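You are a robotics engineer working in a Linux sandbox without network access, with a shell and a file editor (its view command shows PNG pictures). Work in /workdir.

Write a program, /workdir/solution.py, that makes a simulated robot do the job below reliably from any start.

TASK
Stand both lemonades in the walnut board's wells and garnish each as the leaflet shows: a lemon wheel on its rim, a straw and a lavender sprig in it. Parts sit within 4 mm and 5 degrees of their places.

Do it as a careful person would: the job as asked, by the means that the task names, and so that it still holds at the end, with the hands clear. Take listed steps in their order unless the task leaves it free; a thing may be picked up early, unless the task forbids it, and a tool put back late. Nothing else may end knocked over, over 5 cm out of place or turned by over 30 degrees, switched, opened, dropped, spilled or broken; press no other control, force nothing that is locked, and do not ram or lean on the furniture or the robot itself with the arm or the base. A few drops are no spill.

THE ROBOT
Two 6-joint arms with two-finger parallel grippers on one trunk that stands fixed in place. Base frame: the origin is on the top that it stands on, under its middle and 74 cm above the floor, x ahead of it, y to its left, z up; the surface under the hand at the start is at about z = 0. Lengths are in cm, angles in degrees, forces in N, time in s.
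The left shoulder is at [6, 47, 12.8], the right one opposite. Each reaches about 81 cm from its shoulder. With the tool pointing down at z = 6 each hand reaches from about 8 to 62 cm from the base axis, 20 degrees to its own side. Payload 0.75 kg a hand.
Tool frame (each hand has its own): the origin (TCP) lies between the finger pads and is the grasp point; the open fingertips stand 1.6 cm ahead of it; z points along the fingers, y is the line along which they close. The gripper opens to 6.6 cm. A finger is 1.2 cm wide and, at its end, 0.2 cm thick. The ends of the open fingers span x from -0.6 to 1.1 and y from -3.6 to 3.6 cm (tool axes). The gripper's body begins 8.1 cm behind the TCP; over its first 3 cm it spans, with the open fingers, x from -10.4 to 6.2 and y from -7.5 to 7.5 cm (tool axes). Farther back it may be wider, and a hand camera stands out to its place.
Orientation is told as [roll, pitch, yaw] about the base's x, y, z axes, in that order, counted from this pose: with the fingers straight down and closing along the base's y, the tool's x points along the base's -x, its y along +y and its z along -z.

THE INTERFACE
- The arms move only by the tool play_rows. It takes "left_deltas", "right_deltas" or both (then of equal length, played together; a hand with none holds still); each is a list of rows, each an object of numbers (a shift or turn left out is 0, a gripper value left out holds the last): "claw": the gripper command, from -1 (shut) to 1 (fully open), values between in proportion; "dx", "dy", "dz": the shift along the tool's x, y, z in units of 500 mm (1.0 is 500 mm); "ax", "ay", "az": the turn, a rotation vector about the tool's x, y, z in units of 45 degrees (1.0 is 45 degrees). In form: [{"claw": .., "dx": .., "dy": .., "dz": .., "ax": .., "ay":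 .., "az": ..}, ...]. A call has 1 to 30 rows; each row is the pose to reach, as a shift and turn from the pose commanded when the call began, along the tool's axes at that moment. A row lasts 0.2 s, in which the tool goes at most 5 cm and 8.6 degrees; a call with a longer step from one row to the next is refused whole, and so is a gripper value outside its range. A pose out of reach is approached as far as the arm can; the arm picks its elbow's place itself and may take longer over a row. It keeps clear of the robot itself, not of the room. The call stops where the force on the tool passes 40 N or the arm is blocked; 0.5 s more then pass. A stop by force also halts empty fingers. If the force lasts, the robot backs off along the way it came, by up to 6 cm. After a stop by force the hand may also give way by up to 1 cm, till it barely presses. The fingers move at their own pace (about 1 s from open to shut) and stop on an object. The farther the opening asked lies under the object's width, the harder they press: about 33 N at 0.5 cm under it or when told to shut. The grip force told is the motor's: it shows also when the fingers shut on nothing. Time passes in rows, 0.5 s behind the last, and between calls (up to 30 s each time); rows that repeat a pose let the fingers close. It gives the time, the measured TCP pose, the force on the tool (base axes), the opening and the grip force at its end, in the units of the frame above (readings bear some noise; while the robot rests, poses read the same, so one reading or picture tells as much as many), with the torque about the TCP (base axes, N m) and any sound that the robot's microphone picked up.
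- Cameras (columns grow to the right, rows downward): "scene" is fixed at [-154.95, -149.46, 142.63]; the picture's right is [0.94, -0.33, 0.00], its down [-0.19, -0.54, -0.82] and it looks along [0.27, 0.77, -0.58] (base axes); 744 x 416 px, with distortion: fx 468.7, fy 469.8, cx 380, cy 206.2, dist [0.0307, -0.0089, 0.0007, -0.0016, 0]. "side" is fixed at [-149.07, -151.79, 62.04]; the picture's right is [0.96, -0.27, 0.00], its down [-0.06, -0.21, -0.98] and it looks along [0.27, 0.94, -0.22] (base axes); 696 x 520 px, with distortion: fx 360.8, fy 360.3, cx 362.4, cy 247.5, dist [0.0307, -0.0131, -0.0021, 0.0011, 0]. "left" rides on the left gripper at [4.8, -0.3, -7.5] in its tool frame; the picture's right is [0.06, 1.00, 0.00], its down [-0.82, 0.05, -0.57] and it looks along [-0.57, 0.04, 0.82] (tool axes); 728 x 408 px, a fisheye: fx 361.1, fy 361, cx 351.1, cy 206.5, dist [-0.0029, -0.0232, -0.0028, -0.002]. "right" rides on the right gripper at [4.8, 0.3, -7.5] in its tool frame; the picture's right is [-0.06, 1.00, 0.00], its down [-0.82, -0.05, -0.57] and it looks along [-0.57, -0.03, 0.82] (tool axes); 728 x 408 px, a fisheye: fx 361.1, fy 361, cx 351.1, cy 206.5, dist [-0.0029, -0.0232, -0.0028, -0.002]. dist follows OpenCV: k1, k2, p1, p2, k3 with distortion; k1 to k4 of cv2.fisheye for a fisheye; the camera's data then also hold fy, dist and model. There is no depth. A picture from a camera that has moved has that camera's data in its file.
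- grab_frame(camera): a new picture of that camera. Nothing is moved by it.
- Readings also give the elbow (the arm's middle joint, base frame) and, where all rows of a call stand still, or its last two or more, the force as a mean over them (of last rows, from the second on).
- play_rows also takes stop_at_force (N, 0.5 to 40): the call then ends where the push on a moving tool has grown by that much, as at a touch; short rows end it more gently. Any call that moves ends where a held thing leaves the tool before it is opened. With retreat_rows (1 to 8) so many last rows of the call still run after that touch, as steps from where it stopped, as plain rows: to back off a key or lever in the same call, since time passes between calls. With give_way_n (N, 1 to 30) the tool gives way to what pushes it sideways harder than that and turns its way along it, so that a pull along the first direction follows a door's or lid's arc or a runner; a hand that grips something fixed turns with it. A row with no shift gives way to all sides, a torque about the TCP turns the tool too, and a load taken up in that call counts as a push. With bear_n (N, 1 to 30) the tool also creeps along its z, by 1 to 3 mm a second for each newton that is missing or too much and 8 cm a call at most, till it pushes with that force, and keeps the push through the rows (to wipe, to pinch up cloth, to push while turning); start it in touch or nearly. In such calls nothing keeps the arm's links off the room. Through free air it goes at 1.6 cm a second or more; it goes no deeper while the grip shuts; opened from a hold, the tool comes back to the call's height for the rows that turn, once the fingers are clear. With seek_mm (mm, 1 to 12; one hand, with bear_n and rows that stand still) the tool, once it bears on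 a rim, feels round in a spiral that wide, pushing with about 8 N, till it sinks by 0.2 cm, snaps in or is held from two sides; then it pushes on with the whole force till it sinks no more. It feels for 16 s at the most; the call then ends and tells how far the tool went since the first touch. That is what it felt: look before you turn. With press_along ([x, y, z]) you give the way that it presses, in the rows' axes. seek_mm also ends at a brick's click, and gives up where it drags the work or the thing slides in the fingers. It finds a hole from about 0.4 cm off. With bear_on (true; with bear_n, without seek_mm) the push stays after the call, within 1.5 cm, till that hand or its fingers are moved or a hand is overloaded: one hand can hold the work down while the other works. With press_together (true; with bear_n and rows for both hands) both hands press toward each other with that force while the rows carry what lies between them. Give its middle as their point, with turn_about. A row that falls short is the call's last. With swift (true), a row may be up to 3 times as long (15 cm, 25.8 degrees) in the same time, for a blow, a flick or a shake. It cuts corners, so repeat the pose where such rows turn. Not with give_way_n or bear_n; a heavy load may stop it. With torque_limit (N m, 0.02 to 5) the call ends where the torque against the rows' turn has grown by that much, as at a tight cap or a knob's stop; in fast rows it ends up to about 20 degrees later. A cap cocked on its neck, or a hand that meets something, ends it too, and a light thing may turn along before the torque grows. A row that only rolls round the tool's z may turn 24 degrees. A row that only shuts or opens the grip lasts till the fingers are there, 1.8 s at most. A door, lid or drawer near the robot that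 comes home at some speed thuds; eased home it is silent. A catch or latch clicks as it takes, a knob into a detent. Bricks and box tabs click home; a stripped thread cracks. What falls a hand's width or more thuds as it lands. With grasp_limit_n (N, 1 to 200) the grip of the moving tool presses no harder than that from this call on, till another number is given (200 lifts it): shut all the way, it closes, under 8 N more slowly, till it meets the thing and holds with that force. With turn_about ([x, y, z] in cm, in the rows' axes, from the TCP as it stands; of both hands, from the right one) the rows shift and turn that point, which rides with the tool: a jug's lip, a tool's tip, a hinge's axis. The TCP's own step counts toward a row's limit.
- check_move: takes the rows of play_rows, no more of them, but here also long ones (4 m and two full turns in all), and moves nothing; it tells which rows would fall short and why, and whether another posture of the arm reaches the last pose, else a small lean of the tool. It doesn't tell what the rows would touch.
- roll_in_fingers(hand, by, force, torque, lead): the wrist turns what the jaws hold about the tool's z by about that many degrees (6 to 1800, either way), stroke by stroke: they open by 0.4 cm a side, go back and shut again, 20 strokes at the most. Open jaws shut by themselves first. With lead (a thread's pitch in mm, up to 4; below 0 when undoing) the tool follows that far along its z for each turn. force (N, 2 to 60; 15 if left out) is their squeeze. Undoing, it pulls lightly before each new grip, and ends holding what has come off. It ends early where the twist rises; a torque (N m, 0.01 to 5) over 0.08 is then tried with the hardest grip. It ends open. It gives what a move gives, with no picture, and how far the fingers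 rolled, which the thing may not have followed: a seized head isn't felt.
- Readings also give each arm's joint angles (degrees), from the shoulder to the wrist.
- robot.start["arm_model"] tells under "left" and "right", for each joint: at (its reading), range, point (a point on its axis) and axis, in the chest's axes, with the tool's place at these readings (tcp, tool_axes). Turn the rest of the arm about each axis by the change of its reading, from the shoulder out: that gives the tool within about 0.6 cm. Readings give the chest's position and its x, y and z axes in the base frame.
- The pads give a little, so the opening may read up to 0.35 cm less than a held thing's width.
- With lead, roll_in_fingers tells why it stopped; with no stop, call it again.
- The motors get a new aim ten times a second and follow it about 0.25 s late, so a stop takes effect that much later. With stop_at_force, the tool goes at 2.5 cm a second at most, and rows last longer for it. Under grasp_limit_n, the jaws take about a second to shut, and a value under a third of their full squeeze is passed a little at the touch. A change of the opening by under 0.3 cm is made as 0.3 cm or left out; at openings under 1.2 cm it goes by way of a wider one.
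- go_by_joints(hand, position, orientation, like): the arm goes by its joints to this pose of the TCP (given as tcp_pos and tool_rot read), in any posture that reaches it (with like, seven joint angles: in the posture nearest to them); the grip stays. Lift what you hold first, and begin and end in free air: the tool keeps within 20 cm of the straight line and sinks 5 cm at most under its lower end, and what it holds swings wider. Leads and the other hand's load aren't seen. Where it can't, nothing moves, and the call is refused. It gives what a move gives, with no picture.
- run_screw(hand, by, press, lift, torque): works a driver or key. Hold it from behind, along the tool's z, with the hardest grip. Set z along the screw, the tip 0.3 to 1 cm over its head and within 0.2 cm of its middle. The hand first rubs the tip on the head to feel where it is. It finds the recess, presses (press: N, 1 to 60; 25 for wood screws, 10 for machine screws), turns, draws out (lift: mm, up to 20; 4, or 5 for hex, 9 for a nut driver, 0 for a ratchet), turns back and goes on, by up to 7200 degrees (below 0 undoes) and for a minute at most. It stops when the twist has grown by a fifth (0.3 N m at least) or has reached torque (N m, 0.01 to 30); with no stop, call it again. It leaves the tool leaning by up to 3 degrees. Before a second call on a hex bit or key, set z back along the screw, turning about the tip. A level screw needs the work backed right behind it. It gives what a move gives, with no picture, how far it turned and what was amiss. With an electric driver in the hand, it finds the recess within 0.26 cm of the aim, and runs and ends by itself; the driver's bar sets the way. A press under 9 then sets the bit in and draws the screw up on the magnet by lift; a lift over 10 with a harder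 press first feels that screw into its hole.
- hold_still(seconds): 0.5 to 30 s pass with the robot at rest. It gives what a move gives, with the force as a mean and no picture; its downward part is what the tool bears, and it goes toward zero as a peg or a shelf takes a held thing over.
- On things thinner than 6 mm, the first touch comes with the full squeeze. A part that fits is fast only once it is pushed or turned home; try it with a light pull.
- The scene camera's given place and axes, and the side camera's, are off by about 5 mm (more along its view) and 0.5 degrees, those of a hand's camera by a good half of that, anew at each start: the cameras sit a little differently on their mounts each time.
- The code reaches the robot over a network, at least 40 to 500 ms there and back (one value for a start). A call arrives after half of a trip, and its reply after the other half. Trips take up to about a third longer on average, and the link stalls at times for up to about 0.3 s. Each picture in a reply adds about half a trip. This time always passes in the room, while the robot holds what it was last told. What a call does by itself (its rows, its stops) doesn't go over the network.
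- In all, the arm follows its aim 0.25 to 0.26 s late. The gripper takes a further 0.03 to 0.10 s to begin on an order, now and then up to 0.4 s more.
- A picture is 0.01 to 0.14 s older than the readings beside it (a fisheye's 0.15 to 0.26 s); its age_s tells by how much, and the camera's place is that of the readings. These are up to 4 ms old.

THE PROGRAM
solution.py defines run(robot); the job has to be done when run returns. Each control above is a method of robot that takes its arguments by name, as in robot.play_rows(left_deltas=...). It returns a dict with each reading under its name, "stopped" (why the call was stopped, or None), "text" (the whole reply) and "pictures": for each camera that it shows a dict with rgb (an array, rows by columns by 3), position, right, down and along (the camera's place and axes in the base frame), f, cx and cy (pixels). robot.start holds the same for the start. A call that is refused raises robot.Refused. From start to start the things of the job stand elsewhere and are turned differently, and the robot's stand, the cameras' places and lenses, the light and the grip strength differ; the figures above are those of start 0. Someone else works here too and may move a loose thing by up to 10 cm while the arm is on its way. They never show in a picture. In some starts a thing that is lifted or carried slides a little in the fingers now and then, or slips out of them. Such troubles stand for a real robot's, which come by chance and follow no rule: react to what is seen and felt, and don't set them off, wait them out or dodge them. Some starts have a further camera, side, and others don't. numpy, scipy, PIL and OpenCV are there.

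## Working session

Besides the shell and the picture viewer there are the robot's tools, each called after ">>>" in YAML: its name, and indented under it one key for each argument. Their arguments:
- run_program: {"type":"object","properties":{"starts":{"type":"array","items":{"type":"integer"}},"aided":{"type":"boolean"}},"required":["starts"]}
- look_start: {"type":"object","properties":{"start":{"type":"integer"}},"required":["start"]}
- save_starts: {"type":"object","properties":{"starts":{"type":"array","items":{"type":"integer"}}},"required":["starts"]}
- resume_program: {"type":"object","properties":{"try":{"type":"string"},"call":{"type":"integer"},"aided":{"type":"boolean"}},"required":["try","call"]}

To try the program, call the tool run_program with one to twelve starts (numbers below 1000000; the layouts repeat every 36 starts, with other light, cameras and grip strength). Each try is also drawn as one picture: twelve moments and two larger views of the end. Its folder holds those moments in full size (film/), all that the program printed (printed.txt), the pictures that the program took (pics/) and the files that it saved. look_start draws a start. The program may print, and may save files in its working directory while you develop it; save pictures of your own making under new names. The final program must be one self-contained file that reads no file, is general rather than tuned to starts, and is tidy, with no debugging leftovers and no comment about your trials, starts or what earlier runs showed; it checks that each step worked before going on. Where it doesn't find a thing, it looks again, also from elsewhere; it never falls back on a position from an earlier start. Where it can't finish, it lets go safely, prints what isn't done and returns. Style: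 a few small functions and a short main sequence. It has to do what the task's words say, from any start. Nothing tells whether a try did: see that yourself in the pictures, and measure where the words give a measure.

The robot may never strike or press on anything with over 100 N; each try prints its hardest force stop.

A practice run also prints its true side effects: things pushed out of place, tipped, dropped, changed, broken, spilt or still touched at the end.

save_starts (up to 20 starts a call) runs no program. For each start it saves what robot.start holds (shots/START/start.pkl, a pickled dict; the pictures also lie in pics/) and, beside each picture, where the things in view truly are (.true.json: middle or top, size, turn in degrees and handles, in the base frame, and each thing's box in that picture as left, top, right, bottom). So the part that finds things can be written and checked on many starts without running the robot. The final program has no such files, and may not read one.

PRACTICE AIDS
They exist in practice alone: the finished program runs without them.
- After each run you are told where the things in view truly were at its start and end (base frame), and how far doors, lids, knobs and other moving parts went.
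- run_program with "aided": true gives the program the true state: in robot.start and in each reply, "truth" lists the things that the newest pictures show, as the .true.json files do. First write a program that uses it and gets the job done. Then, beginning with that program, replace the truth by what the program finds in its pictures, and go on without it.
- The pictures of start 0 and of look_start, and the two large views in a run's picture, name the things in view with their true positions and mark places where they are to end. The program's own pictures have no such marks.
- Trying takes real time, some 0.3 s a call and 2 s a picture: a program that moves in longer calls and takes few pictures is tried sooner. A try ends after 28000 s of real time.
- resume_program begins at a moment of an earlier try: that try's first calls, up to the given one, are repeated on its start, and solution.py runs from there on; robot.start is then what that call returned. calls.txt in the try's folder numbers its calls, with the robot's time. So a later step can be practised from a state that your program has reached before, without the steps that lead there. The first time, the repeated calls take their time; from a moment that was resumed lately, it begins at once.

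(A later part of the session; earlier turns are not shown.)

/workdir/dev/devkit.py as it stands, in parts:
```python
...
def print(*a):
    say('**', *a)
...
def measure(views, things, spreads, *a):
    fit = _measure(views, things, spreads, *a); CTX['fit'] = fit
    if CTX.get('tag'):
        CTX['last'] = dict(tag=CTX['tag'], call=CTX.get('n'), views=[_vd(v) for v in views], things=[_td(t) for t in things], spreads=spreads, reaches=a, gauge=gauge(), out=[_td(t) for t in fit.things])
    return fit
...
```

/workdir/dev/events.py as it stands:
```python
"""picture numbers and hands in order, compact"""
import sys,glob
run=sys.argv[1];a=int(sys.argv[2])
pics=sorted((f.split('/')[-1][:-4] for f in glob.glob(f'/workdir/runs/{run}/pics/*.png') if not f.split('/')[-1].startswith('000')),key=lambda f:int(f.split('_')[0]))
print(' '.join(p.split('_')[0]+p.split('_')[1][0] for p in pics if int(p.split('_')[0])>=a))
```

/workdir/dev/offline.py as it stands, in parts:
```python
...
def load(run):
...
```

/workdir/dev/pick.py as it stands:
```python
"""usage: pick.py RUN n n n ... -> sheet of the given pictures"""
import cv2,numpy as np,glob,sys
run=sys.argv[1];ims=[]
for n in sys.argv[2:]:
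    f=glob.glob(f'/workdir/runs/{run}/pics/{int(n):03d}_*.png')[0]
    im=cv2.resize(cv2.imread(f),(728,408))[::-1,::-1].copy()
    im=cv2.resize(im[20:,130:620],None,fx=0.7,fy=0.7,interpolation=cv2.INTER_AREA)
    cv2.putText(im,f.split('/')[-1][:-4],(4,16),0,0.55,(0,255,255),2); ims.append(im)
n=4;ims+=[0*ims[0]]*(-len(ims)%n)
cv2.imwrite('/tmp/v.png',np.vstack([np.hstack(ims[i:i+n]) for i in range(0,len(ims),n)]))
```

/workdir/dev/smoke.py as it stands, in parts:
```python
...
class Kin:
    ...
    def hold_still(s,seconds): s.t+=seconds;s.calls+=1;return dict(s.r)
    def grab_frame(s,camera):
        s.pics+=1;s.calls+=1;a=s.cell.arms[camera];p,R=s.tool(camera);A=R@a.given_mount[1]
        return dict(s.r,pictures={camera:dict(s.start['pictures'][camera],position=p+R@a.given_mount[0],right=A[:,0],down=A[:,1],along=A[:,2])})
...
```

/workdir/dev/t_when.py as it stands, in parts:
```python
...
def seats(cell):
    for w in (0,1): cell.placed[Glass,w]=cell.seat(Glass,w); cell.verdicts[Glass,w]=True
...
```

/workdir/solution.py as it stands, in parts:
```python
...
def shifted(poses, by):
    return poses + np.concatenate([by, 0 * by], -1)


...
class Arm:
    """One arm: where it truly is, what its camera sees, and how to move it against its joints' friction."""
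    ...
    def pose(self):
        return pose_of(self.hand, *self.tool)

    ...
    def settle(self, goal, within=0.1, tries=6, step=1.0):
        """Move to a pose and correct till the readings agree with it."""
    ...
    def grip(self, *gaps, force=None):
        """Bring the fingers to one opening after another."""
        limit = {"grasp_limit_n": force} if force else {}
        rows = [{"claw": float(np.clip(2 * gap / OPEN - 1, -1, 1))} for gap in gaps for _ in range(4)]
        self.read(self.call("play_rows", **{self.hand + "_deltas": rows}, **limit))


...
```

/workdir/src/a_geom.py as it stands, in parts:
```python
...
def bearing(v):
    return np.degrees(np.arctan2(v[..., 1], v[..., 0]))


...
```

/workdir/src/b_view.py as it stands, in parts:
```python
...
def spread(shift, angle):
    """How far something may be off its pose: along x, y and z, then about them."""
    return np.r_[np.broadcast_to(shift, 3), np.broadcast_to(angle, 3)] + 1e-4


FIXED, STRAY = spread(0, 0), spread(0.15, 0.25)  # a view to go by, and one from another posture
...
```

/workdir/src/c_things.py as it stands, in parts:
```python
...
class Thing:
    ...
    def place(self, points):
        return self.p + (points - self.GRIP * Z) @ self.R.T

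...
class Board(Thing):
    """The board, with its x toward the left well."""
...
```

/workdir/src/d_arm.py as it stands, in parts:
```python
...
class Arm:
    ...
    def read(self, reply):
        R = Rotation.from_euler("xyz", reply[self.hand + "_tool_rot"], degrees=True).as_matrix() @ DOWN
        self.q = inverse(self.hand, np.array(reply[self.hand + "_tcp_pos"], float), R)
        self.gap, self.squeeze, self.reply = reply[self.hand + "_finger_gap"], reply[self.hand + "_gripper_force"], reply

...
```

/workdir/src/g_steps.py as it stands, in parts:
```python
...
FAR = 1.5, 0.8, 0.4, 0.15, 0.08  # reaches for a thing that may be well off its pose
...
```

View /tmp/v.png

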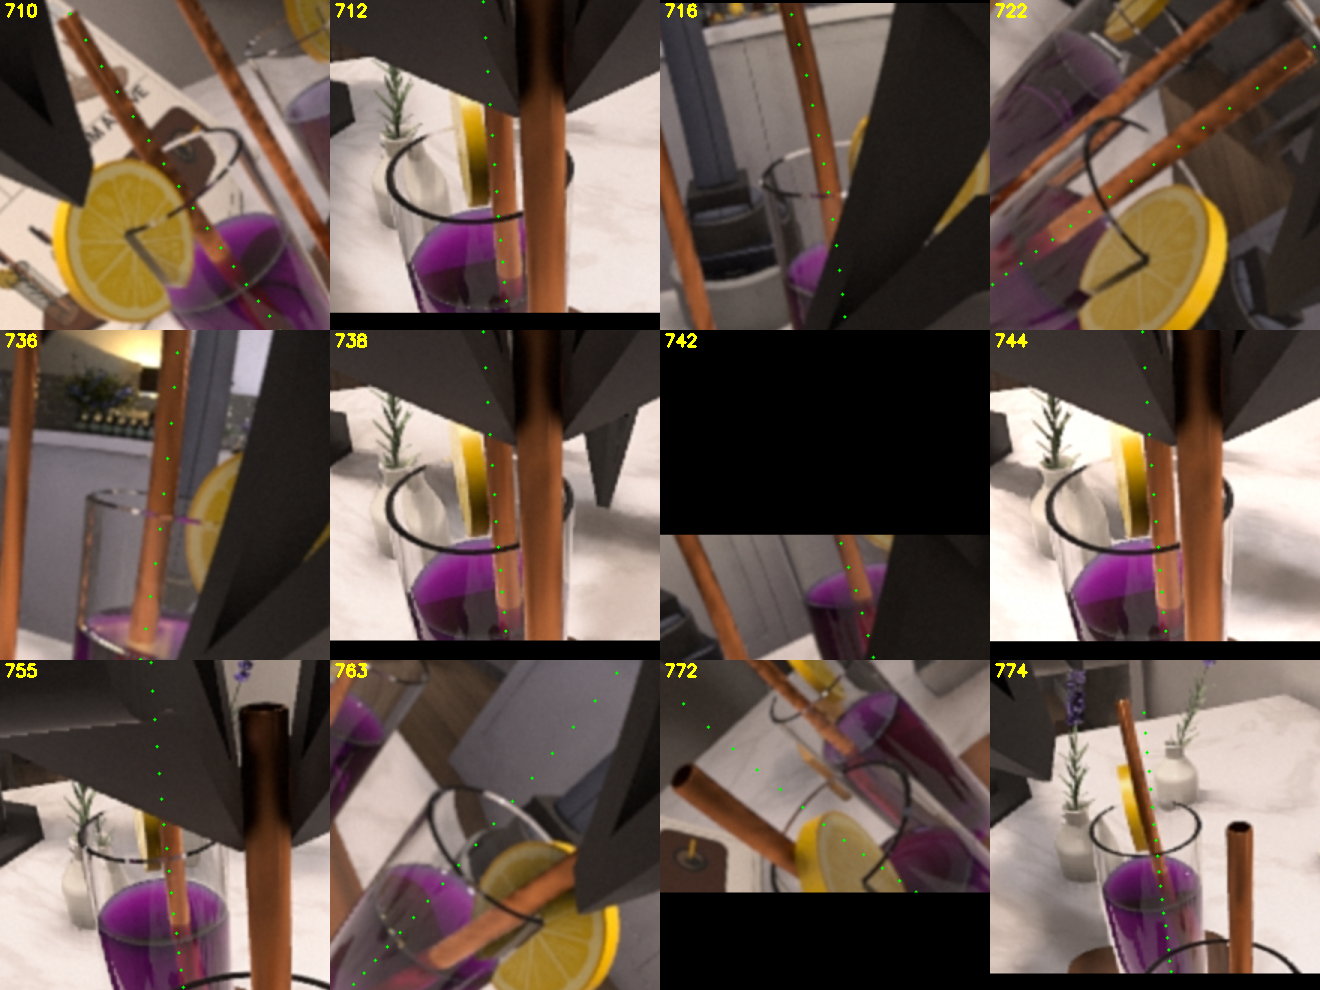

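```bash
cd /workdir; grep -o '"name": "walnut[^}]*' shots/88/pics/000_scene.true.json | head -2; python3 -c "
import json
for t in json.load(open('/workdir/shots/88/pics/000_scene.true.json'))['things']: print(t['name'],t['centre'],t['yaw'],t['tilt'])"; cat > /tmp/a.py <<'E'
exec(open('/workdir/dev/t_when.py').read())
cell,V=load('114_start88');seats(cell)
for ks in ((567,572,576),(665,670,674),(710,716,722,728,736,742),(763,768,772,778,782,787),(825,831,837,844,850,857),(921,928,934,940,947,954),(1026,1032,1039,1045,1051,1057)):
    views=[V(k) for k in ks]
    f=measure(views,[cell.board,cell.placed[Glass,0],cell.placed[Glass,1]],[STRAY]*len(ks)+[spread((1,1,0),(0,0,3))]+[spread((1,1,0.2),1)]*2,FAR)
    b=f.things[0];print(ks[0],b.p,round(bearing(b.R[:,0]),2),[g.place(0*Z)-b.place(Board.WELLS[w]) for w,g in enumerate(f.things[1:])],[np.degrees(g.R[:2,2]) for g in f.things[1:]])
E
time python3 /tmp/a.py; sed -n 685,712p runs/114_start88/calls.txt
```

```text
"name": "walnut serving board", "centre": [18.1, 0.2, 0.9], "size": [25.0, 12.0, 1.7], "yaw": -98.0, "tilt": 0, "foot_top_z": [0.0, 1.7], "box": [580, 213, 627, 245]
walnut serving board [18.1, 0.2, 0.9] -98.0 0
slim lemonade glass [1.8, 11.4, 7.5] -68.0 0
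slit lemon wheel [5.1, -23.0, 3.2] -20.0 0
copper straw [22.0, -24.1, 10.6] -87.0 0
cut lavender sprig [19.1, 23.2, 11.2] -98.0 23
slim lemonade glass [9.3, 32.5, 7.5] -103.0 0
slit lemon wheel [3.1, -28.2, 3.2] -20.0 0
copper straw [22.3, -29.7, 10.6] -87.0 0
cut lavender sprig [33.3, 32.7, 11.2] -88.0 23
leaflet [46.2, -4.5, 13.3] -97.0 0
white bud vase [18.7, 25.8, 3.5] -97.0 0
bamboo straw holder [22.1, -26.9, 2.5] -87.0 0
white bud vase [32.1, 35.0, 3.5] -86.0 0
steel garnish dish [7.3, -26.7, 1.8] -110.0 0
567 [18.67 -0.01 -0.  ] 82.66 [array([0.22, 0.1 , 0.86]), array([-0.03, -0.01,  0.88])] [array([0.39, 0.19]), array([ 0.7, -0.1])]
665 [18.78 -0.01 -0.  ] 82.35 [array([ 0.06, -0.2 ,  0.95]), array([ 0.28, -0.09,  1.09])] [array([0.04, 0.01]), array([-0.69, -0.01])]
710 [18.83  0.12 -0.  ] 82.41 [array([-0.07, -0.06,  0.9 ]), array([ 0.09, -0.09,  0.89])] [array([ 0.62, -0.28]), array([-0.15, -0.35])]
763 [18.82  0.1  -0.  ] 82.37 [array([ 0.17, -0.  ,  0.9 ]), array([-0.01, -0.25,  0.89])] [array([-0.07, -0.38]), array([0.17, 0.4 ])]
825 [18.82  0.14 -0.  ] 82.44 [array([ 0.11, -0.05,  0.88]), array([ 0.01, -0.07,  0.86])] [array([-0.1 , -0.29]), array([ 0.02, -0.41])]
921 [18.74  0.04 -0.  ] 82.47 [array([0.13, 0.11, 0.93]), array([-0.07, -0.  ,  0.91])] [array([ 0.39, -0.58]), array([ 0.7 , -0.43])]
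1026 [18.82  0.08 -0.  ] 82.49 [array([0.01, 0.03, 0.9 ]), array([-0.25, -0.16,  0.86])] [array([ 0.74, -0.57]), array([ 1.31, -0.1 ])]
685 1250.0 s check_move
686 1254.2 s play_rows
687 1258.4 s play_rows
688 1262.2 s play_rows
689 1264.7 s play_rows
690 1266.1 s play_rows
691 1271.9 s play_rows
692 1275.1 s play_rows
693 1278.3 s play_rows
694 1279.6 s hold_still
695 1279.9 s grab_frame
696 1285.7 s play_rows
697 1289.0 s play_rows
698 1291.0 s play_rows
699 1291.8 s check_move
700 1296.6 s play_rows
701 1297.9 s hold_still
702 1298.2 s grab_frame
703 1299.1 s check_move
704 1303.3 s play_rows
705 1307.3 s play_rows
706 1308.6 s hold_still
707 1308.9 s grab_frame
708 1309.4 s check_move
709 1315.2 s play_rows
710 1316.5 s hold_still
711 1316.8 s grab_frame
712 1318.3 s hold_still
real	0m5.193s
user	0m7.726s
sys	0m0.101s
```

```bash
cd /workdir; python3 dev/events.py 114_start89 560 | cut -c1-3300; echo; python3 dev/events.py 114_start93 380 | cut -c1-1700
```

```text
560r 564r 566l 573r 577r 582r 589r 593r 607l 609r 613l 615r 620l 622r 627l 629r 633l 635r 639l 641r 654r 661l 666l 670l 672r 681r 685r 690r 694r 697r 707l 709r 715l 717r 721l 723r 727l 729r 734l 736r 741l 743r 754r 761l 765l 769l 771r 778l 782l 788l 791l 794l 804r 806l 811r 813l 817r 819l 824r 826l 831r 833l 838r 840l 851l 854l 857l 860l 868r 873r 878r 880l 887l 891l 896l 899l 902l 914r 916l 920r 922l 927r 929l 934r 936l 940r 942l 947r 949l 960l 963l 966l 973r 977r 981r 983l 987l 991l 996l 998r 1002l 1007l 1011l 1013r 1017l 1021l 1025l 1034r 1038r 1044r 1047r 1050r 1059l 1061r 1065l 1067r 1071l 1073r 1075r 1079l 1081r 1085l 1087r 1091l 1093r 1100l 1102r 1108l 1110r 1115l 1120l 1123l 1138r 1140l 1144r 1146l 1150r 1152l 1156r 1158l 1163r 1165l 1169r 1171l 1180l 1187l 1189r 1193l 1195r 1199l 1201r 1203r 1207l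 1209r 1213l 1215r 1220l 1223r 1228l 1230r 1234l 1236r 1241l 1245l 1248l 1260r 1262l 1267r 1269l 1273r 1275l 1279r 1281l 1286r 1288l 1293r 1295l 1308l 1315l 1317r 1321l 1323r 1328l 1330r 1332r 1342l 1345r 1350l 1352r 1356l 1358r 1362l 1364r 1369l 1371r 1377l 1379r 1391r 1394r 1397r 1404l 1409l 1414l 1416r 1420r 1424r 1428r 1430l 1434r 1438r 1443r 1448r 1452r 1456r 1458l 1467l 1472l 1479l 1482l 1485l 1492r 1494l 1498r 1500l 1504r 1506l 1508l 1512r 1514l 1518r 1520l 1525r 1527l 1534r 1536l 1540r 1542l 1547r 1550r 1553r 1566l 1568r 1573l 1575r 1579l 1581r 1585l 1587r 1591l 1593r 1597l 1599r 1610r 1617r 1619l 1624r 1626l 1630r 1632l 1634l 1645r 1647l 1651r 1653l 1657r 1659l 1663r 1665l 1669r 1671l 1675r 1677l 1687l 1690l 1693l 1696l 1701l 1704l 1707l 1714r 1718r 1722r 1725l 1729l 1733l 1737l 1739r 1743l 1748l 1753l 1755r 1759l 1763l 1767l 1776r 1780r 1785r 1788r 1791r 1799l 1801r 1805l 1807r 1812l 1814r 1816r 1820l 1822r 1826l 1828r 1832l 1834r 1841l 1843r 1847l 1849r 1855l 1859l 1862l 1876r 1878l 1882r 1884l 1888r 1890l 1894r 1896l 1900r 1902l 1906r 1908l 1918l 1925l 1927r 1931l 1933r 1937l 1939r 1941r 1945l 1947r 1951l 1953r 1957l 1959r 1964l 1966r 1970l 1972r 1977l 1980l 1983l 1996r 1998l 2002r 2004l 2008r 2010l 2014r 2016l 2021r 2023l 2027r 2029l 2043l 2050l 2052r 2056l 2058r 2063l 2065r 2067r 2076l 2078r 2082l 2084r 2088l 2090r 2094l 2096r 2101l 2103r 2107l 2109r 2121r 2124r 2127r 2134l 2138l 2142l 2144r 2148r 2153r 2157r 2159l 2163r 2168r 2172r 2181l 2185l 2190r 2195r 2199r 2201l 2205r 2210r 2214r 2223l 2228l 2233r 2238r 2243r 2245l 2249r 2254r 2258r 2267l 2271l 2276r 2281r 2285r 2287l 2291r 2295r 2299r 2308l 2312l 2317r 2322r 2327r 2329l 2334r 2339r 2343r 2352l 2356l 2361r 2365r 2369r 2371l 2375r 2379r 2383r 2387r 2391r 2395r 2397l 2401r 2406r 2410r 2419l 2423l 2428l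 2431l 2434l 2441r 2443l 2448r 2450l 2454r 2456l 2458l 2467r 2469l 2474r 2476l 2480r 2482l 2487r 2489l 2494r 2496l 2501r 2503l 2515l 2519l 2522l 2525l 2528l 2531l 2535l 2538l 2541l 2544l 2549l 2552l 2555l 2562r 2566r 2571r 2573l 2577l 2582l 2586l 2588r 2592r 2597r 2601r 2603l

381r 384r 398l 400r 404l 406r 414l 416r 420l 422r 437l 439r 443l 445r 452l 457l 461l 463r 470r 474r 480r 483r 486r 497l 499r 504l 506r 514l 516r 520l 522r 530l 532r 537l 539r 546r 550r 554r 556l 565r 569r 574r 577r 580r 592l 594r 599l 601r 605l 607r 611l 613r 617l 619r 625l 627r 640r 648l 652l 656l 658r 665r 669r 675r 678r 681r 692l 694r 698l 700r 704l 706r 711l 713r 717l 719r 724l 726r 741r 748l 752l 756l 758r 765l 769l 775l 778l 781l 792r 794l 798r 800l 804r 806l 810r 812l 817r 819l 823r 825l 835l 838l 841l 844l 849l 852l 855l 863r 867r 872r 874l 881l 885l 890l 893l 896l 908r 910l 914r 916l 920r 922l 926r 928l 932r 934l 938r 940l 951l 954l 957l 964r 968r 973r 975l 979r 983r 987r 992r 996r 1001r 1003l 1007l 1012l 1017l 1019r 1023l 1028l 1033l 1042r 1046r 1051r 1055r 1058r 1072l 1074r 1078l 1080r 1091l 1093r 1098l 1100r 1112l 1114r 1118l 1120r 1127r 1131r 1135r 1137l 1141r 1146r 1151r 1160r 1164r 1170r 1173r 1177r 1186l 1188r 1192l 1194r 1200l 1202r 1204r 1208l 1210r 1214l 1216r 1220l 1222r 1229l 1231r 1235l 1237r 1242l 1244r 1249l 1251r 1255l 1257r 1259r 1263l 1265r 1270l 1272r 1277l 1279r 1284l 1286r 1290l 1292r 1297l 1299r 1304l 1306r 1310l 1312r 1314r 1318l 1320r 1325l 1327r 1331l 1333r 1340l 1342r 1346l 1348r 1353l 1355r 1359l 1361r 1366l 1368r 1370r 1374l 1376r 1380l 1382r 1387l 1389r 1394l 1396r 1400l 1402r 1407l 1409r 1415l 1417r 1421l 1423r 1425r 1429l 1431r 1435l 1437r 1441l 1443r 1448l 1450r 1454l 1456r 1466l 1468r 1472l 1474r 1478l 1480r 1486l 1488r 1492l 1494r 1498l 1500r 1512r 1515r 1518r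 1525l 1530l 1535l 1537r 1541l 1545l 1550l 1560r 1564r 1569r 1572r 1575r 1586l 1588r 1592l 1594r 1598l 1600r 1605l 1607r 1611l 1613r 1618l 1620r 1633r 1636r 1639r 1647l 1651
```

```bash
cd /workdir; python3 dev/pick.py 114_start89 851 854 857 860 868 873 878 949 960 963 966 973 987 991 996 998 1002 1007 1011 1034 1038 1044 1047 1050; cp /tmp/v.png /tmp/v1.png; python3 dev/pick.py 114_start93 825 835 838 841 844 849 852 855 863 867 872 940 957 964 992 996 1001 1003 1007 1012 1017 1019 1023 1028
```

```text
(no output)
```

View /tmp/v1.png

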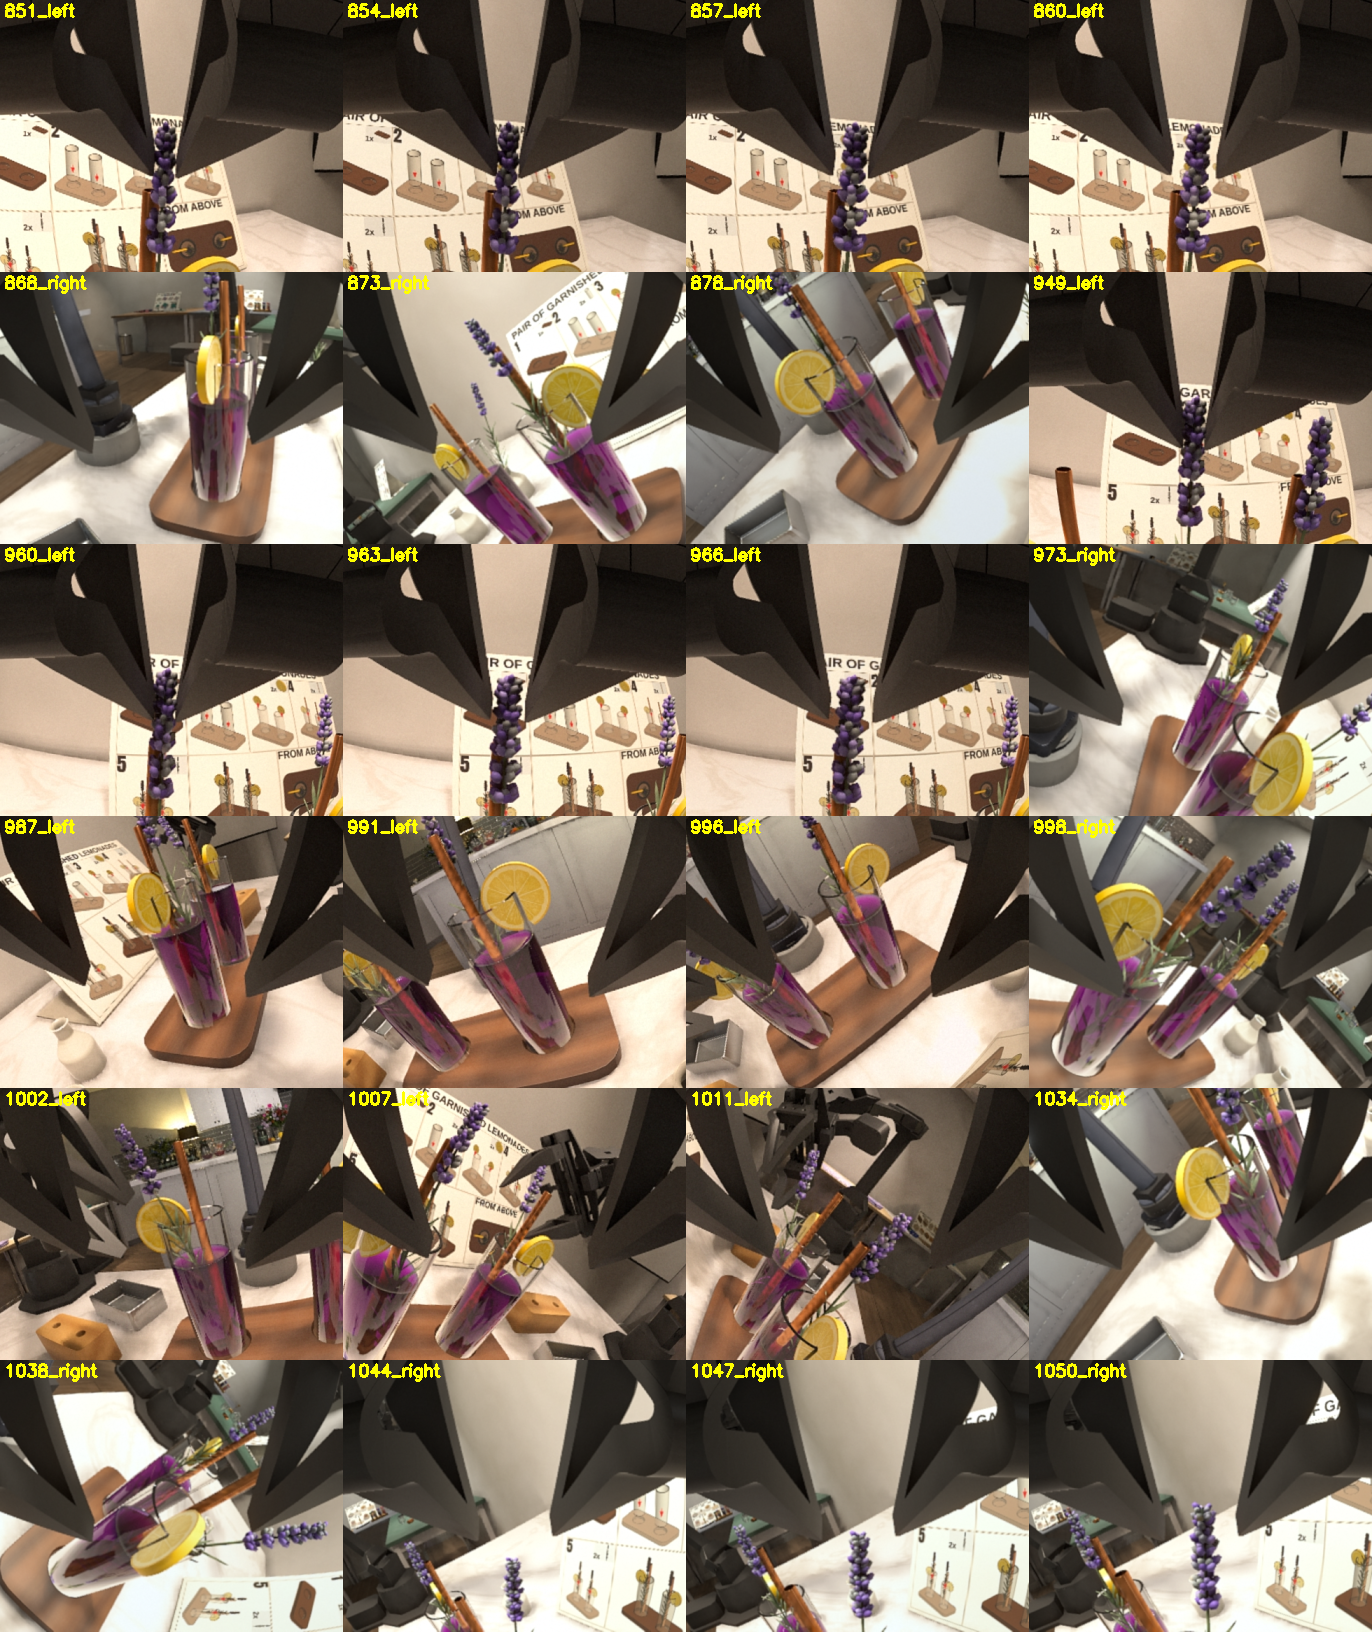

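View /tmp/v.png

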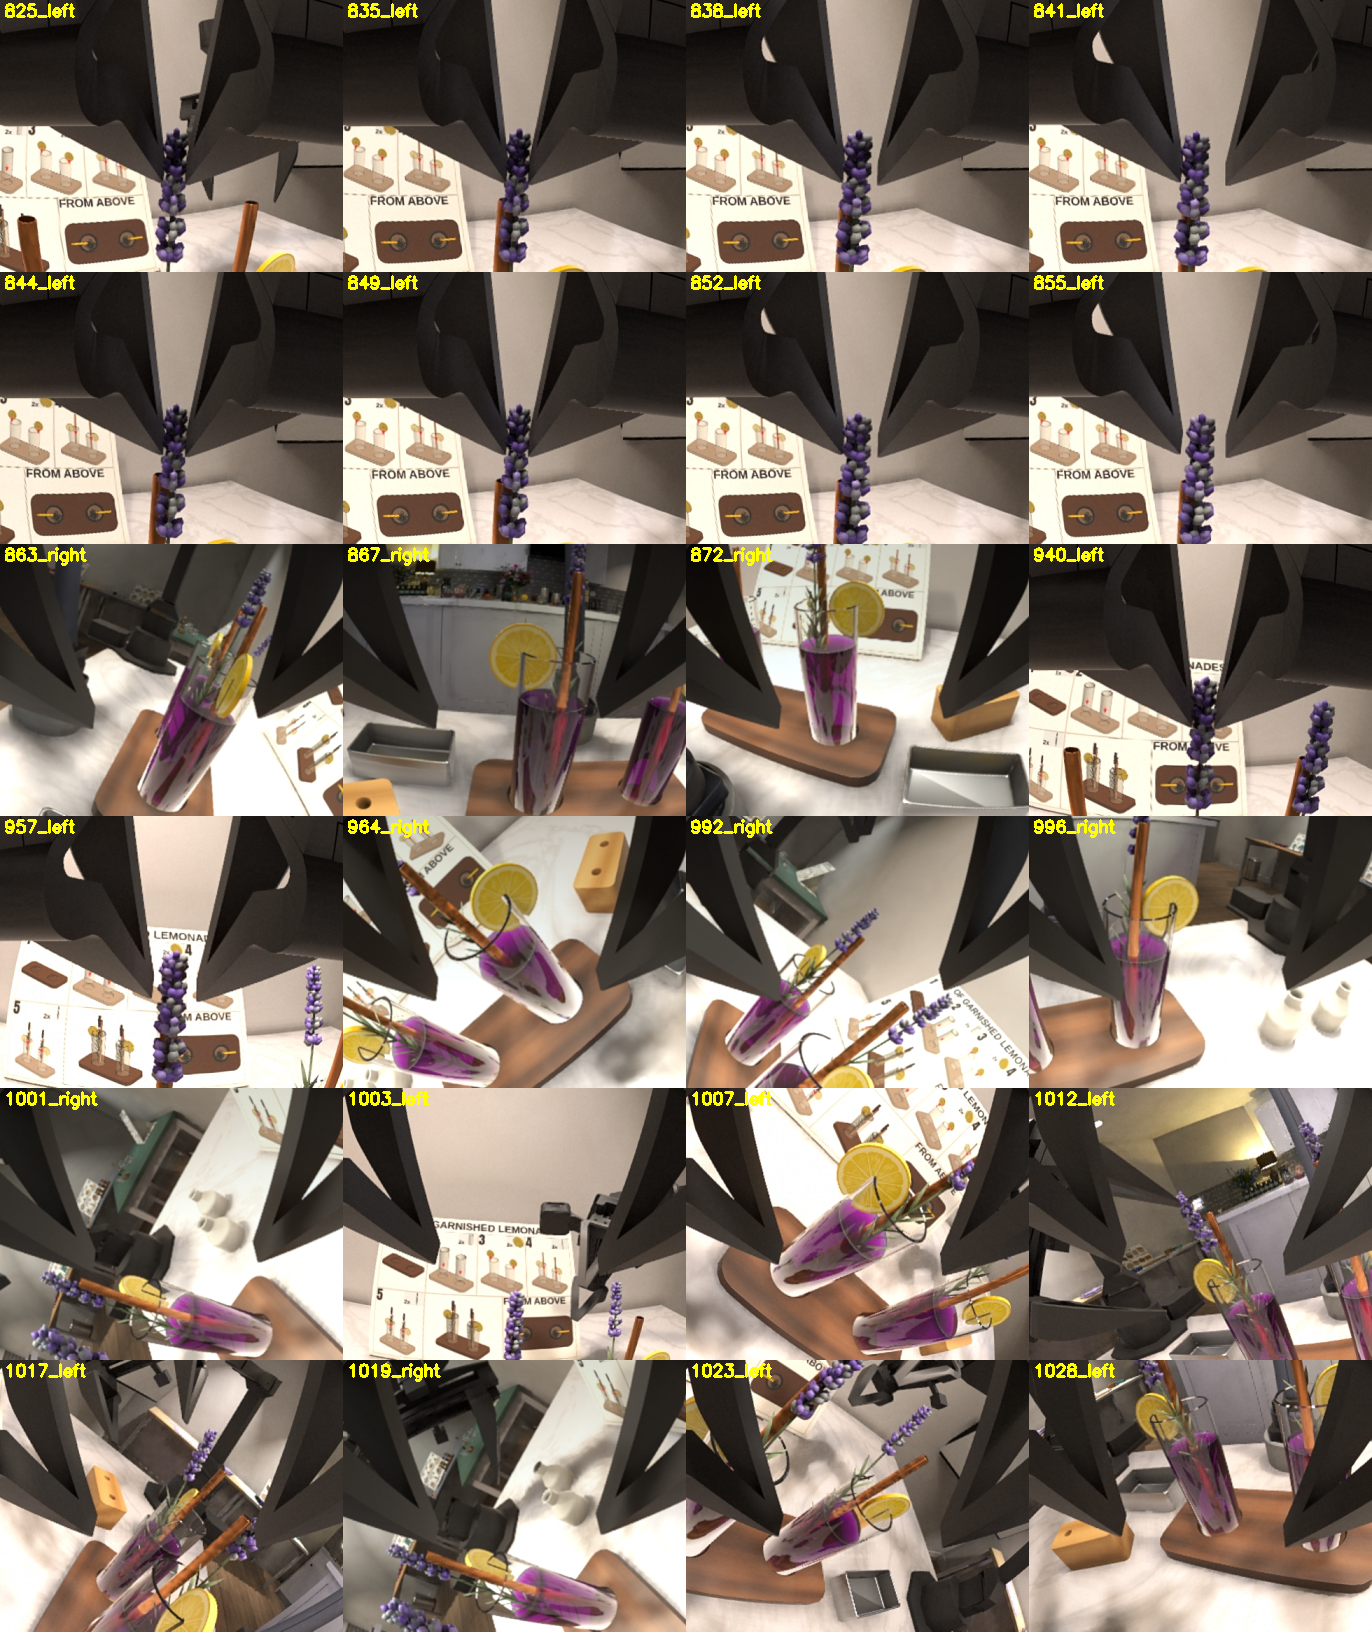

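```bash
cd /workdir; cat > dev/peek.py <<'E'
def run(robot):
    seen = {}
    for cam in ("scene", "side", "left", "right"):
        try:
            r = robot.grab_frame(camera=cam)
        except Exception:
            continue
        for t in r.get("truth") or []:
            if t["name"].split()[0] in ("copper", "cut", "slim", "walnut", "slit") and abs(t["centre"][1]) < 20:
                seen[t["name"].split()[0], round(t["centre"][1])] = (t["centre"], t["yaw"], t["tilt"])
    for k in sorted(seen): print(k[0], *seen[k])
    print(robot.start["text"][:900])
E
cp dev/peek.py solution.py
```

```text
(no output)
```

>>> resume_program:
  try: "114_start88"
  call: 694
  aided: true

```text
start 88: the program ran to its end; ended at 1281 s after 4 calls; force stops 0; side effects: gn straw1 is still touched; picture: runs/116_start88/film.png
truly, at the start (base frame, cm): walnut serving board middle [18.1, 0.2, 0.9], turned -98.0 degrees; slim lemonade glass middle [1.8, 11.4, 7.5], turned -68.0 degrees; slit lemon wheel middle [5.1, -23.0, 3.2], turned -20.0 degrees; copper straw middle [22.0, -24.1, 10.6], turned -87.0 degrees; cut lavender sprig middle [19.1, 23.2, 11.2], turned -98.0 degrees; slim lemonade glass middle [9.3, 32.5, 7.5], turned -103.0 degrees; slit lemon wheel middle [3.1, -28.2, 3.2], turned -20.0 degrees; copper straw middle [22.3, -29.7, 10.6], turned -87.0 degrees; cut lavender sprig middle [33.3, 32.7, 11.2], turned -88.0 degrees; leaflet middle [46.2, -4.5, 13.3], turned -97.0 degrees; white bud vase middle [18.7, 25.8, 3.5], turned -97.0 degrees; bamboo straw holder middle [22.1, -26.9, 2.5], turned -87.0 degrees; white bud vase middle [32.1, 35.0, 3.5], turned -86.0 degrees; steel garnish dish middle [7.3, -26.7, 1.8], turned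 -110.0 degrees
truly, at the end (base frame, cm): walnut serving board middle [18.1, 0.2, 0.9], turned -98.0 degrees; slim lemonade glass middle [17.4, -5.8, 8.3], turned -27.0 degrees; slit lemon wheel middle [19.5, 8.7, 15.4], turned -98.0 degrees; copper straw middle [18.2, -5.1, 12.5], turned -74.0 degrees; cut lavender sprig middle [18.7, 23.2, 11.2], turned -97.0 degrees; slim lemonade glass middle [19.1, 6.0, 8.3], turned 152.0 degrees; slit lemon wheel middle [17.1, -8.5, 15.4], turned -98.0 degrees; copper straw middle [19.6, 5.4, 12.0], turned -75.0 degrees; cut lavender sprig middle [33.4, 32.8, 11.2], turned -89.0 degrees; bamboo straw holder middle [22.1, -26.9, 2.5], turned -87.0 degrees; leaflet middle [46.2, -4.5, 13.3], turned -97.0 degrees; steel garnish dish middle [7.2, -26.7, 1.8], turned -110.0 degrees; white bud vase middle [18.7, 25.8, 3.5], turned -97.0 degrees; white bud vase middle [32.1, 35.0, 3.5], turned -86.0 degrees
copper [18.2, -5.1, 12.5] -74.0 0
copper [19.6, 5.4, 12.0] -75.0 0
slim [17.4, -5.8, 8.3] -27.0 0
slim [19.1, 6.0, 8.3] 152.0 0
slit [17.1, -8.5, 15.4] -98.0 2
slit [19.5, 8.7, 15.4] -98.0 2
walnut [18.1, 0.2, 0.9] -98.0 0
time_s: 1279.6
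left_tcp_pos: [19.16, 38.5, 32.85]
left_tool_rot: [3.6, -8.5, -50.6]
left_ft_force: [-0.9, -0.4, 0.2]
left_mean force: [-0.3, 0.07, -0.07]
left_wrist_torque: [0.03, 0.0, -0.02]
left_finger_gap: 6.37
left_gripper_force: 0.1
left_joint angles: [34.3, -39.8, 0.0, 104.3, -1.1, 106.3, -16.5]
left_elbow: [-6.09, 55.19, 39.7]
right_tcp_pos: [18.89, -5.88, 21.37]
right_tool_rot: [2.1, -38.1, 61.4]
right_ft_force: [0.0, -1.7, -2.3]
right_mean force: [-0.32, -1.02, -1.25]
right_wrist_torque: [0.07, -0.03, -0.01]
right_finger_gap: 0.66
right_gripper_force: 19.2
right_joint angles: [75.7, -8.2, 0.0, 110.3, -10.4, 40.8, 19.2]
right_elbow: [6.41, -45.41, 43.3]
chest position: [0.01, -0.01, 12.8]
chest axes: [[1.0, 0.0, 0.0], [0.0, 1.0, 0.0], [0.0, 0.0, 1.0]]
```

```bash
cd /workdir; sed -i 's/    print(robot.start\["text"\]\[:900\])/    print([l for l in robot.start["text"].splitlines() if "sound" in l or "micro" in l or "heard" in l])/' dev/peek.py; cp dev/peek.py solution.py
```

```text
(no output)
```

>>> resume_program:
  try: "114_start88"
  call: 696
  aided: true

```text
start 88: the program ran to its end; ended at 1288 s after 4 calls; force stops 0; side effects: none; picture: runs/117_start88/film.png
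truly, at the start (base frame, cm): walnut serving board middle [18.1, 0.2, 0.9], turned -98.0 degrees; slim lemonade glass middle [1.8, 11.4, 7.5], turned -68.0 degrees; slit lemon wheel middle [5.1, -23.0, 3.2], turned -20.0 degrees; copper straw middle [22.0, -24.1, 10.6], turned -87.0 degrees; cut lavender sprig middle [19.1, 23.2, 11.2], turned -98.0 degrees; slim lemonade glass middle [9.3, 32.5, 7.5], turned -103.0 degrees; slit lemon wheel middle [3.1, -28.2, 3.2], turned -20.0 degrees; copper straw middle [22.3, -29.7, 10.6], turned -87.0 degrees; cut lavender sprig middle [33.3, 32.7, 11.2], turned -88.0 degrees; leaflet middle [46.2, -4.5, 13.3], turned -97.0 degrees; white bud vase middle [18.7, 25.8, 3.5], turned -97.0 degrees; bamboo straw holder middle [22.1, -26.9, 2.5], turned -87.0 degrees; white bud vase middle [32.1, 35.0, 3.5], turned -86.0 degrees; steel garnish dish middle [7.3, -26.7, 1.8], turned -110.0 degrees
truly, at the end (base frame, cm): walnut serving board middle [18.1, 0.2, 0.9], turned -98.0 degrees; slim lemonade glass middle [17.4, -5.8, 8.3], turned -27.0 degrees; slit lemon wheel middle [19.5, 8.7, 15.4], turned -98.0 degrees; copper straw middle [18.5, -5.2, 12.0], turned -73.0 degrees; cut lavender sprig middle [18.7, 23.2, 11.2], turned -97.0 degrees; slim lemonade glass middle [19.1, 6.0, 8.3], turned 152.0 degrees; slit lemon wheel middle [17.1, -8.5, 15.4], turned -98.0 degrees; copper straw middle [19.9, 7.2, 11.9], turned -76.0 degrees; cut lavender sprig middle [33.4, 32.8, 11.2], turned -89.0 degrees; bamboo straw holder middle [22.1, -26.9, 2.5], turned -87.0 degrees; leaflet middle [46.2, -4.5, 13.3], turned -97.0 degrees; steel garnish dish middle [7.2, -26.7, 1.8], turned -110.0 degrees; white bud vase middle [18.7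, 25.8, 3.5], turned -97.0 degrees; white bud vase middle [32.1, 35.0, 3.5], turned -86.0 degrees
copper [18.5, -5.2, 12.0] -73.0 0
copper [19.9, 7.2, 11.9] -76.0 11
slim [17.4, -5.8, 8.3] -27.0 0
slim [19.1, 6.0, 8.3] 152.0 0
slit [17.1, -8.5, 15.4] -98.0 2
slit [19.5, 8.7, 15.4] -98.0 2
walnut [18.1, 0.2, 0.9] -98.0 0
[]
```

```bash
cd /workdir; cat > dev/jolt.py <<'E'
def state(robot, tag):
    r = robot.grab_frame(camera="scene")
    T = sorted((t["name"].split()[0], round(t["centre"][1]), t["centre"], t["tilt"]) for t in r["truth"] if t["name"].split()[0] in ("copper", "cut") and abs(t["centre"][1]) < 14)
    print(tag, *(f"{n[:3]} {c} {t}" for n, _, c, t in T), sep=" | ")
def run(robot):
    arm = Arm(robot, "right")
    state(robot, "start")
    g = arm.gap
    for d in (0.42, 0.84, 1.26, 2.3):
        arm.grip(g + d); state(robot, f"gap {arm.gap}")
    for up in (0.2, 0.2, 0.5, 0.5, 0.5, 0.8, 0.8, 0.2, 0.2):
        z = arm.pose
        arm.grip(0.35, 0.35, force=200); 
        arm.settle(shifted(z, up * Z), 0.05, tries=3); state(robot, f"up {up}")
        g = arm.gap
        arm.grip(g + 0.42, g + 0.84, g + 1.26); state(robot, "   released")
        arm.settle(z, 0.05, tries=3)
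E
cat src/[a-f]_*.py dev/jolt.py > solution.py
```

```text
(no output)
```

>>> resume_program:
  try: "114_start88"
  call: 694
  aided: true

```text
start 88: the program crashed; ended at 1280 s after 0 calls; force stops 0; side effects: gn straw1 is still touched; picture: runs/118_start88/film.png
truly, at the start (base frame, cm): walnut serving board middle [18.1, 0.2, 0.9], turned -98.0 degrees; slim lemonade glass middle [1.8, 11.4, 7.5], turned -68.0 degrees; slit lemon wheel middle [5.1, -23.0, 3.2], turned -20.0 degrees; copper straw middle [22.0, -24.1, 10.6], turned -87.0 degrees; cut lavender sprig middle [19.1, 23.2, 11.2], turned -98.0 degrees; slim lemonade glass middle [9.3, 32.5, 7.5], turned -103.0 degrees; slit lemon wheel middle [3.1, -28.2, 3.2], turned -20.0 degrees; copper straw middle [22.3, -29.7, 10.6], turned -87.0 degrees; cut lavender sprig middle [33.3, 32.7, 11.2], turned -88.0 degrees; leaflet middle [46.2, -4.5, 13.3], turned -97.0 degrees; white bud vase middle [18.7, 25.8, 3.5], turned -97.0 degrees; bamboo straw holder middle [22.1, -26.9, 2.5], turned -87.0 degrees; white bud vase middle [32.1, 35.0, 3.5], turned -86.0 degrees; steel garnish dish middle [7.3, -26.7, 1.8], turned -110.0 degrees
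truly, at the end (base frame, cm): walnut serving board middle [18.1, 0.2, 0.9], turned -98.0 degrees; slim lemonade glass middle [17.4, -5.8, 8.3], turned -27.0 degrees; slit lemon wheel middle [19.5, 8.7, 15.4], turned -98.0 degrees; copper straw middle [18.2, -5.1, 12.5], turned -74.0 degrees; cut lavender sprig middle [18.7, 23.2, 11.2], turned -97.0 degrees; slim lemonade glass middle [19.1, 6.0, 8.3], turned 152.0 degrees; slit lemon wheel middle [17.1, -8.5, 15.4], turned -98.0 degrees; copper straw middle [19.6, 5.4, 12.0], turned -75.0 degrees; cut lavender sprig middle [33.4, 32.8, 11.2], turned -89.0 degrees; bamboo straw holder middle [22.1, -26.9, 2.5], turned -87.0 degrees; leaflet middle [46.2, -4.5, 13.3], turned -97.0 degrees; steel garnish dish middle [7.2, -26.7, 1.8], turned -110.0 degrees; white bud vase middle [18.7, 25.8, 3.5], turned -97.0 degrees; white bud vase middle [32.1, 35.0, 3.5], turned -86.0 degrees
Traceback (most recent call last):
  File "solution.py", line 1261, in run
    arm = Arm(robot, "right")
  File "solution.py", line 723, in __init__
    self.picture = robot.start["pictures"][hand]
                   ~~~~~~~~~~~~~~~~~~~~~~~^^^^^^
KeyError: 'right'
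```

```bash
cd /workdir; sed -i 's/^    arm = Arm(robot, "right")/    robot.start = dict(robot.start, pictures=robot.grab_frame(camera="right")["pictures"]); arm = Arm(robot, "right")/' dev/jolt.py; cat src/[a-f]_*.py dev/jolt.py > solution.py
```

```text
(no output)
```

>>> resume_program:
  try: "114_start88"
  call: 694
  aided: true

```text
start 88: the program ran to its end; ended at 1428 s after 99 calls; force stops 0; side effects: none; picture: runs/119_start88/film.png
truly, at the start (base frame, cm): walnut serving board middle [18.1, 0.2, 0.9], turned -98.0 degrees; slim lemonade glass middle [1.8, 11.4, 7.5], turned -68.0 degrees; slit lemon wheel middle [5.1, -23.0, 3.2], turned -20.0 degrees; copper straw middle [22.0, -24.1, 10.6], turned -87.0 degrees; cut lavender sprig middle [19.1, 23.2, 11.2], turned -98.0 degrees; slim lemonade glass middle [9.3, 32.5, 7.5], turned -103.0 degrees; slit lemon wheel middle [3.1, -28.2, 3.2], turned -20.0 degrees; copper straw middle [22.3, -29.7, 10.6], turned -87.0 degrees; cut lavender sprig middle [33.3, 32.7, 11.2], turned -88.0 degrees; leaflet middle [46.2, -4.5, 13.3], turned -97.0 degrees; white bud vase middle [18.7, 25.8, 3.5], turned -97.0 degrees; bamboo straw holder middle [22.1, -26.9, 2.5], turned -87.0 degrees; white bud vase middle [32.1, 35.0, 3.5], turned -86.0 degrees; steel garnish dish middle [7.3, -26.7, 1.8], turned -110.0 degrees
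truly, at the end (base frame, cm): walnut serving board middle [18.1, 0.2, 0.9], turned -98.0 degrees; slim lemonade glass middle [17.4, -5.8, 8.3], turned -27.0 degrees; slit lemon wheel middle [19.5, 8.7, 15.4], turned -98.0 degrees; copper straw middle [19.0, -5.0, 12.0], turned -70.0 degrees; cut lavender sprig middle [18.7, 23.2, 11.2], turned -97.0 degrees; slim lemonade glass middle [19.1, 6.0, 8.3], turned 152.0 degrees; slit lemon wheel middle [17.1, -8.5, 15.4], turned -98.0 degrees; copper straw middle [20.6, 5.1, 12.0], turned -76.0 degrees; cut lavender sprig middle [33.4, 32.8, 11.2], turned -89.0 degrees; bamboo straw holder middle [22.1, -26.9, 2.5], turned -87.0 degrees; leaflet middle [46.2, -4.5, 13.3], turned -97.0 degrees; steel garnish dish middle [7.2, -26.7, 1.8], turned -110.0 degrees; white bud vase middle [18.7, 25.8, 3.5], turned -97.0 degrees; white bud vase middle [32.1, 35.0, 3.5], turned -86.0 degrees
start | cop [18.2, -5.1, 12.5] 0 | cop [19.6, 5.4, 12.0] 0
gap 1.08 | cop [18.5, -5.1, 12.0] 0 | cop [20.6, 5.1, 12.0] 6
gap 1.47 | cop [18.5, -5.2, 12.0] 0 | cop [20.6, 5.1, 12.0] 6
gap 1.89 | cop [18.5, -5.2, 12.0] 0 | cop [20.6, 5.1, 12.0] 6
gap 2.97 | cop [18.5, -5.2, 12.0] 0 | cop [20.6, 5.1, 12.0] 6
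up 0.2 | cop [18.4, -5.0, 12.2] 1 | cop [20.6, 5.1, 12.0] 6
   released | cop [18.5, -5.0, 12.0] 0 | cop [20.6, 5.1, 12.0] 6
up 0.2 | cop [18.3, -5.0, 12.2] 0 | cop [20.6, 5.1, 12.0] 6
   released | cop [18.4, -5.0, 12.0] 0 | cop [20.6, 5.1, 12.0] 6
up 0.5 | cop [18.4, -5.0, 12.5] 0 | cop [20.6, 5.1, 12.0] 6
   released | cop [18.5, -5.0, 12.0] 0 | cop [20.6, 5.1, 12.0] 6
up 0.5 | cop [18.4, -5.0, 12.5] 0 | cop [20.6, 5.1, 12.0] 6
   released | cop [18.5, -5.1, 12.0] 0 | cop [20.6, 5.1, 12.0] 6
up 0.5 | cop [18.6, -5.0, 12.5] 1 | cop [20.6, 5.1, 12.0] 6
   released | cop [18.8, -5.1, 12.0] 0 | cop [20.6, 5.1, 12.0] 6
up 0.8 | cop [18.7, -5.0, 12.9] 1 | cop [20.6, 5.1, 12.0] 6
   released | cop [18.9, -5.1, 12.0] 0 | cop [20.6, 5.1, 12.0] 6
up 0.8 | cop [18.8, -4.9, 12.9] 0 | cop [20.6, 5.1, 12.0] 6
   released | cop [18.9, -4.9, 12.0] 0 | cop [20.6, 5.1, 12.0] 6
up 0.2 | cop [18.9, -4.9, 12.3] 1 | cop [20.6, 5.1, 12.0] 6
   released | cop [18.9, -4.9, 12.1] 1 | cop [20.6, 5.1, 12.0] 6
up 0.2 | cop [18.9, -4.9, 12.2] 0 | cop [20.6, 5.1, 12.0] 6
   released | cop [19.0, -5.0, 12.0] 0 | cop [20.6, 5.1, 12.0] 6
```

```bash
cd /workdir; cat > dev/jolt.py <<'E'
def state(robot, tag):
    r = robot.grab_frame(camera="scene")
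    T = sorted((t["name"].split()[0], round(t["centre"][1]), t["centre"], t["tilt"], t["yaw"]) for t in r["truth"] if t["name"].split()[0] in ("copper", "cut", "slim") and abs(t["centre"][1]) < 14)
    print(tag, *(f"{n[:3]} {c} {t} {y:.0f}" for n, _, c, t, y in T), sep=" | ")
def run(robot):
    robot.start = dict(robot.start, pictures=robot.grab_frame(camera="right")["pictures"]); arm = Arm(robot, "right")
    state(robot, "start")
    robot.hold_still(seconds=15); state(robot, "waited")
    z = arm.pose
    for down in (0.15, 0.3, 0.4, 0.5, 0.6):
        arm.settle(shifted(z, -down * Z), 0.05, tries=2); state(robot, f"down {down} {arm.pose[2] - z[2]:.2f}")
    g = arm.gap
    for d in (0.42, 0.84):
        arm.grip(g + d); state(robot, f"gap {arm.gap}")
E
cat src/[a-f]_*.py dev/jolt.py > solution.py
```

```text
(no output)
```

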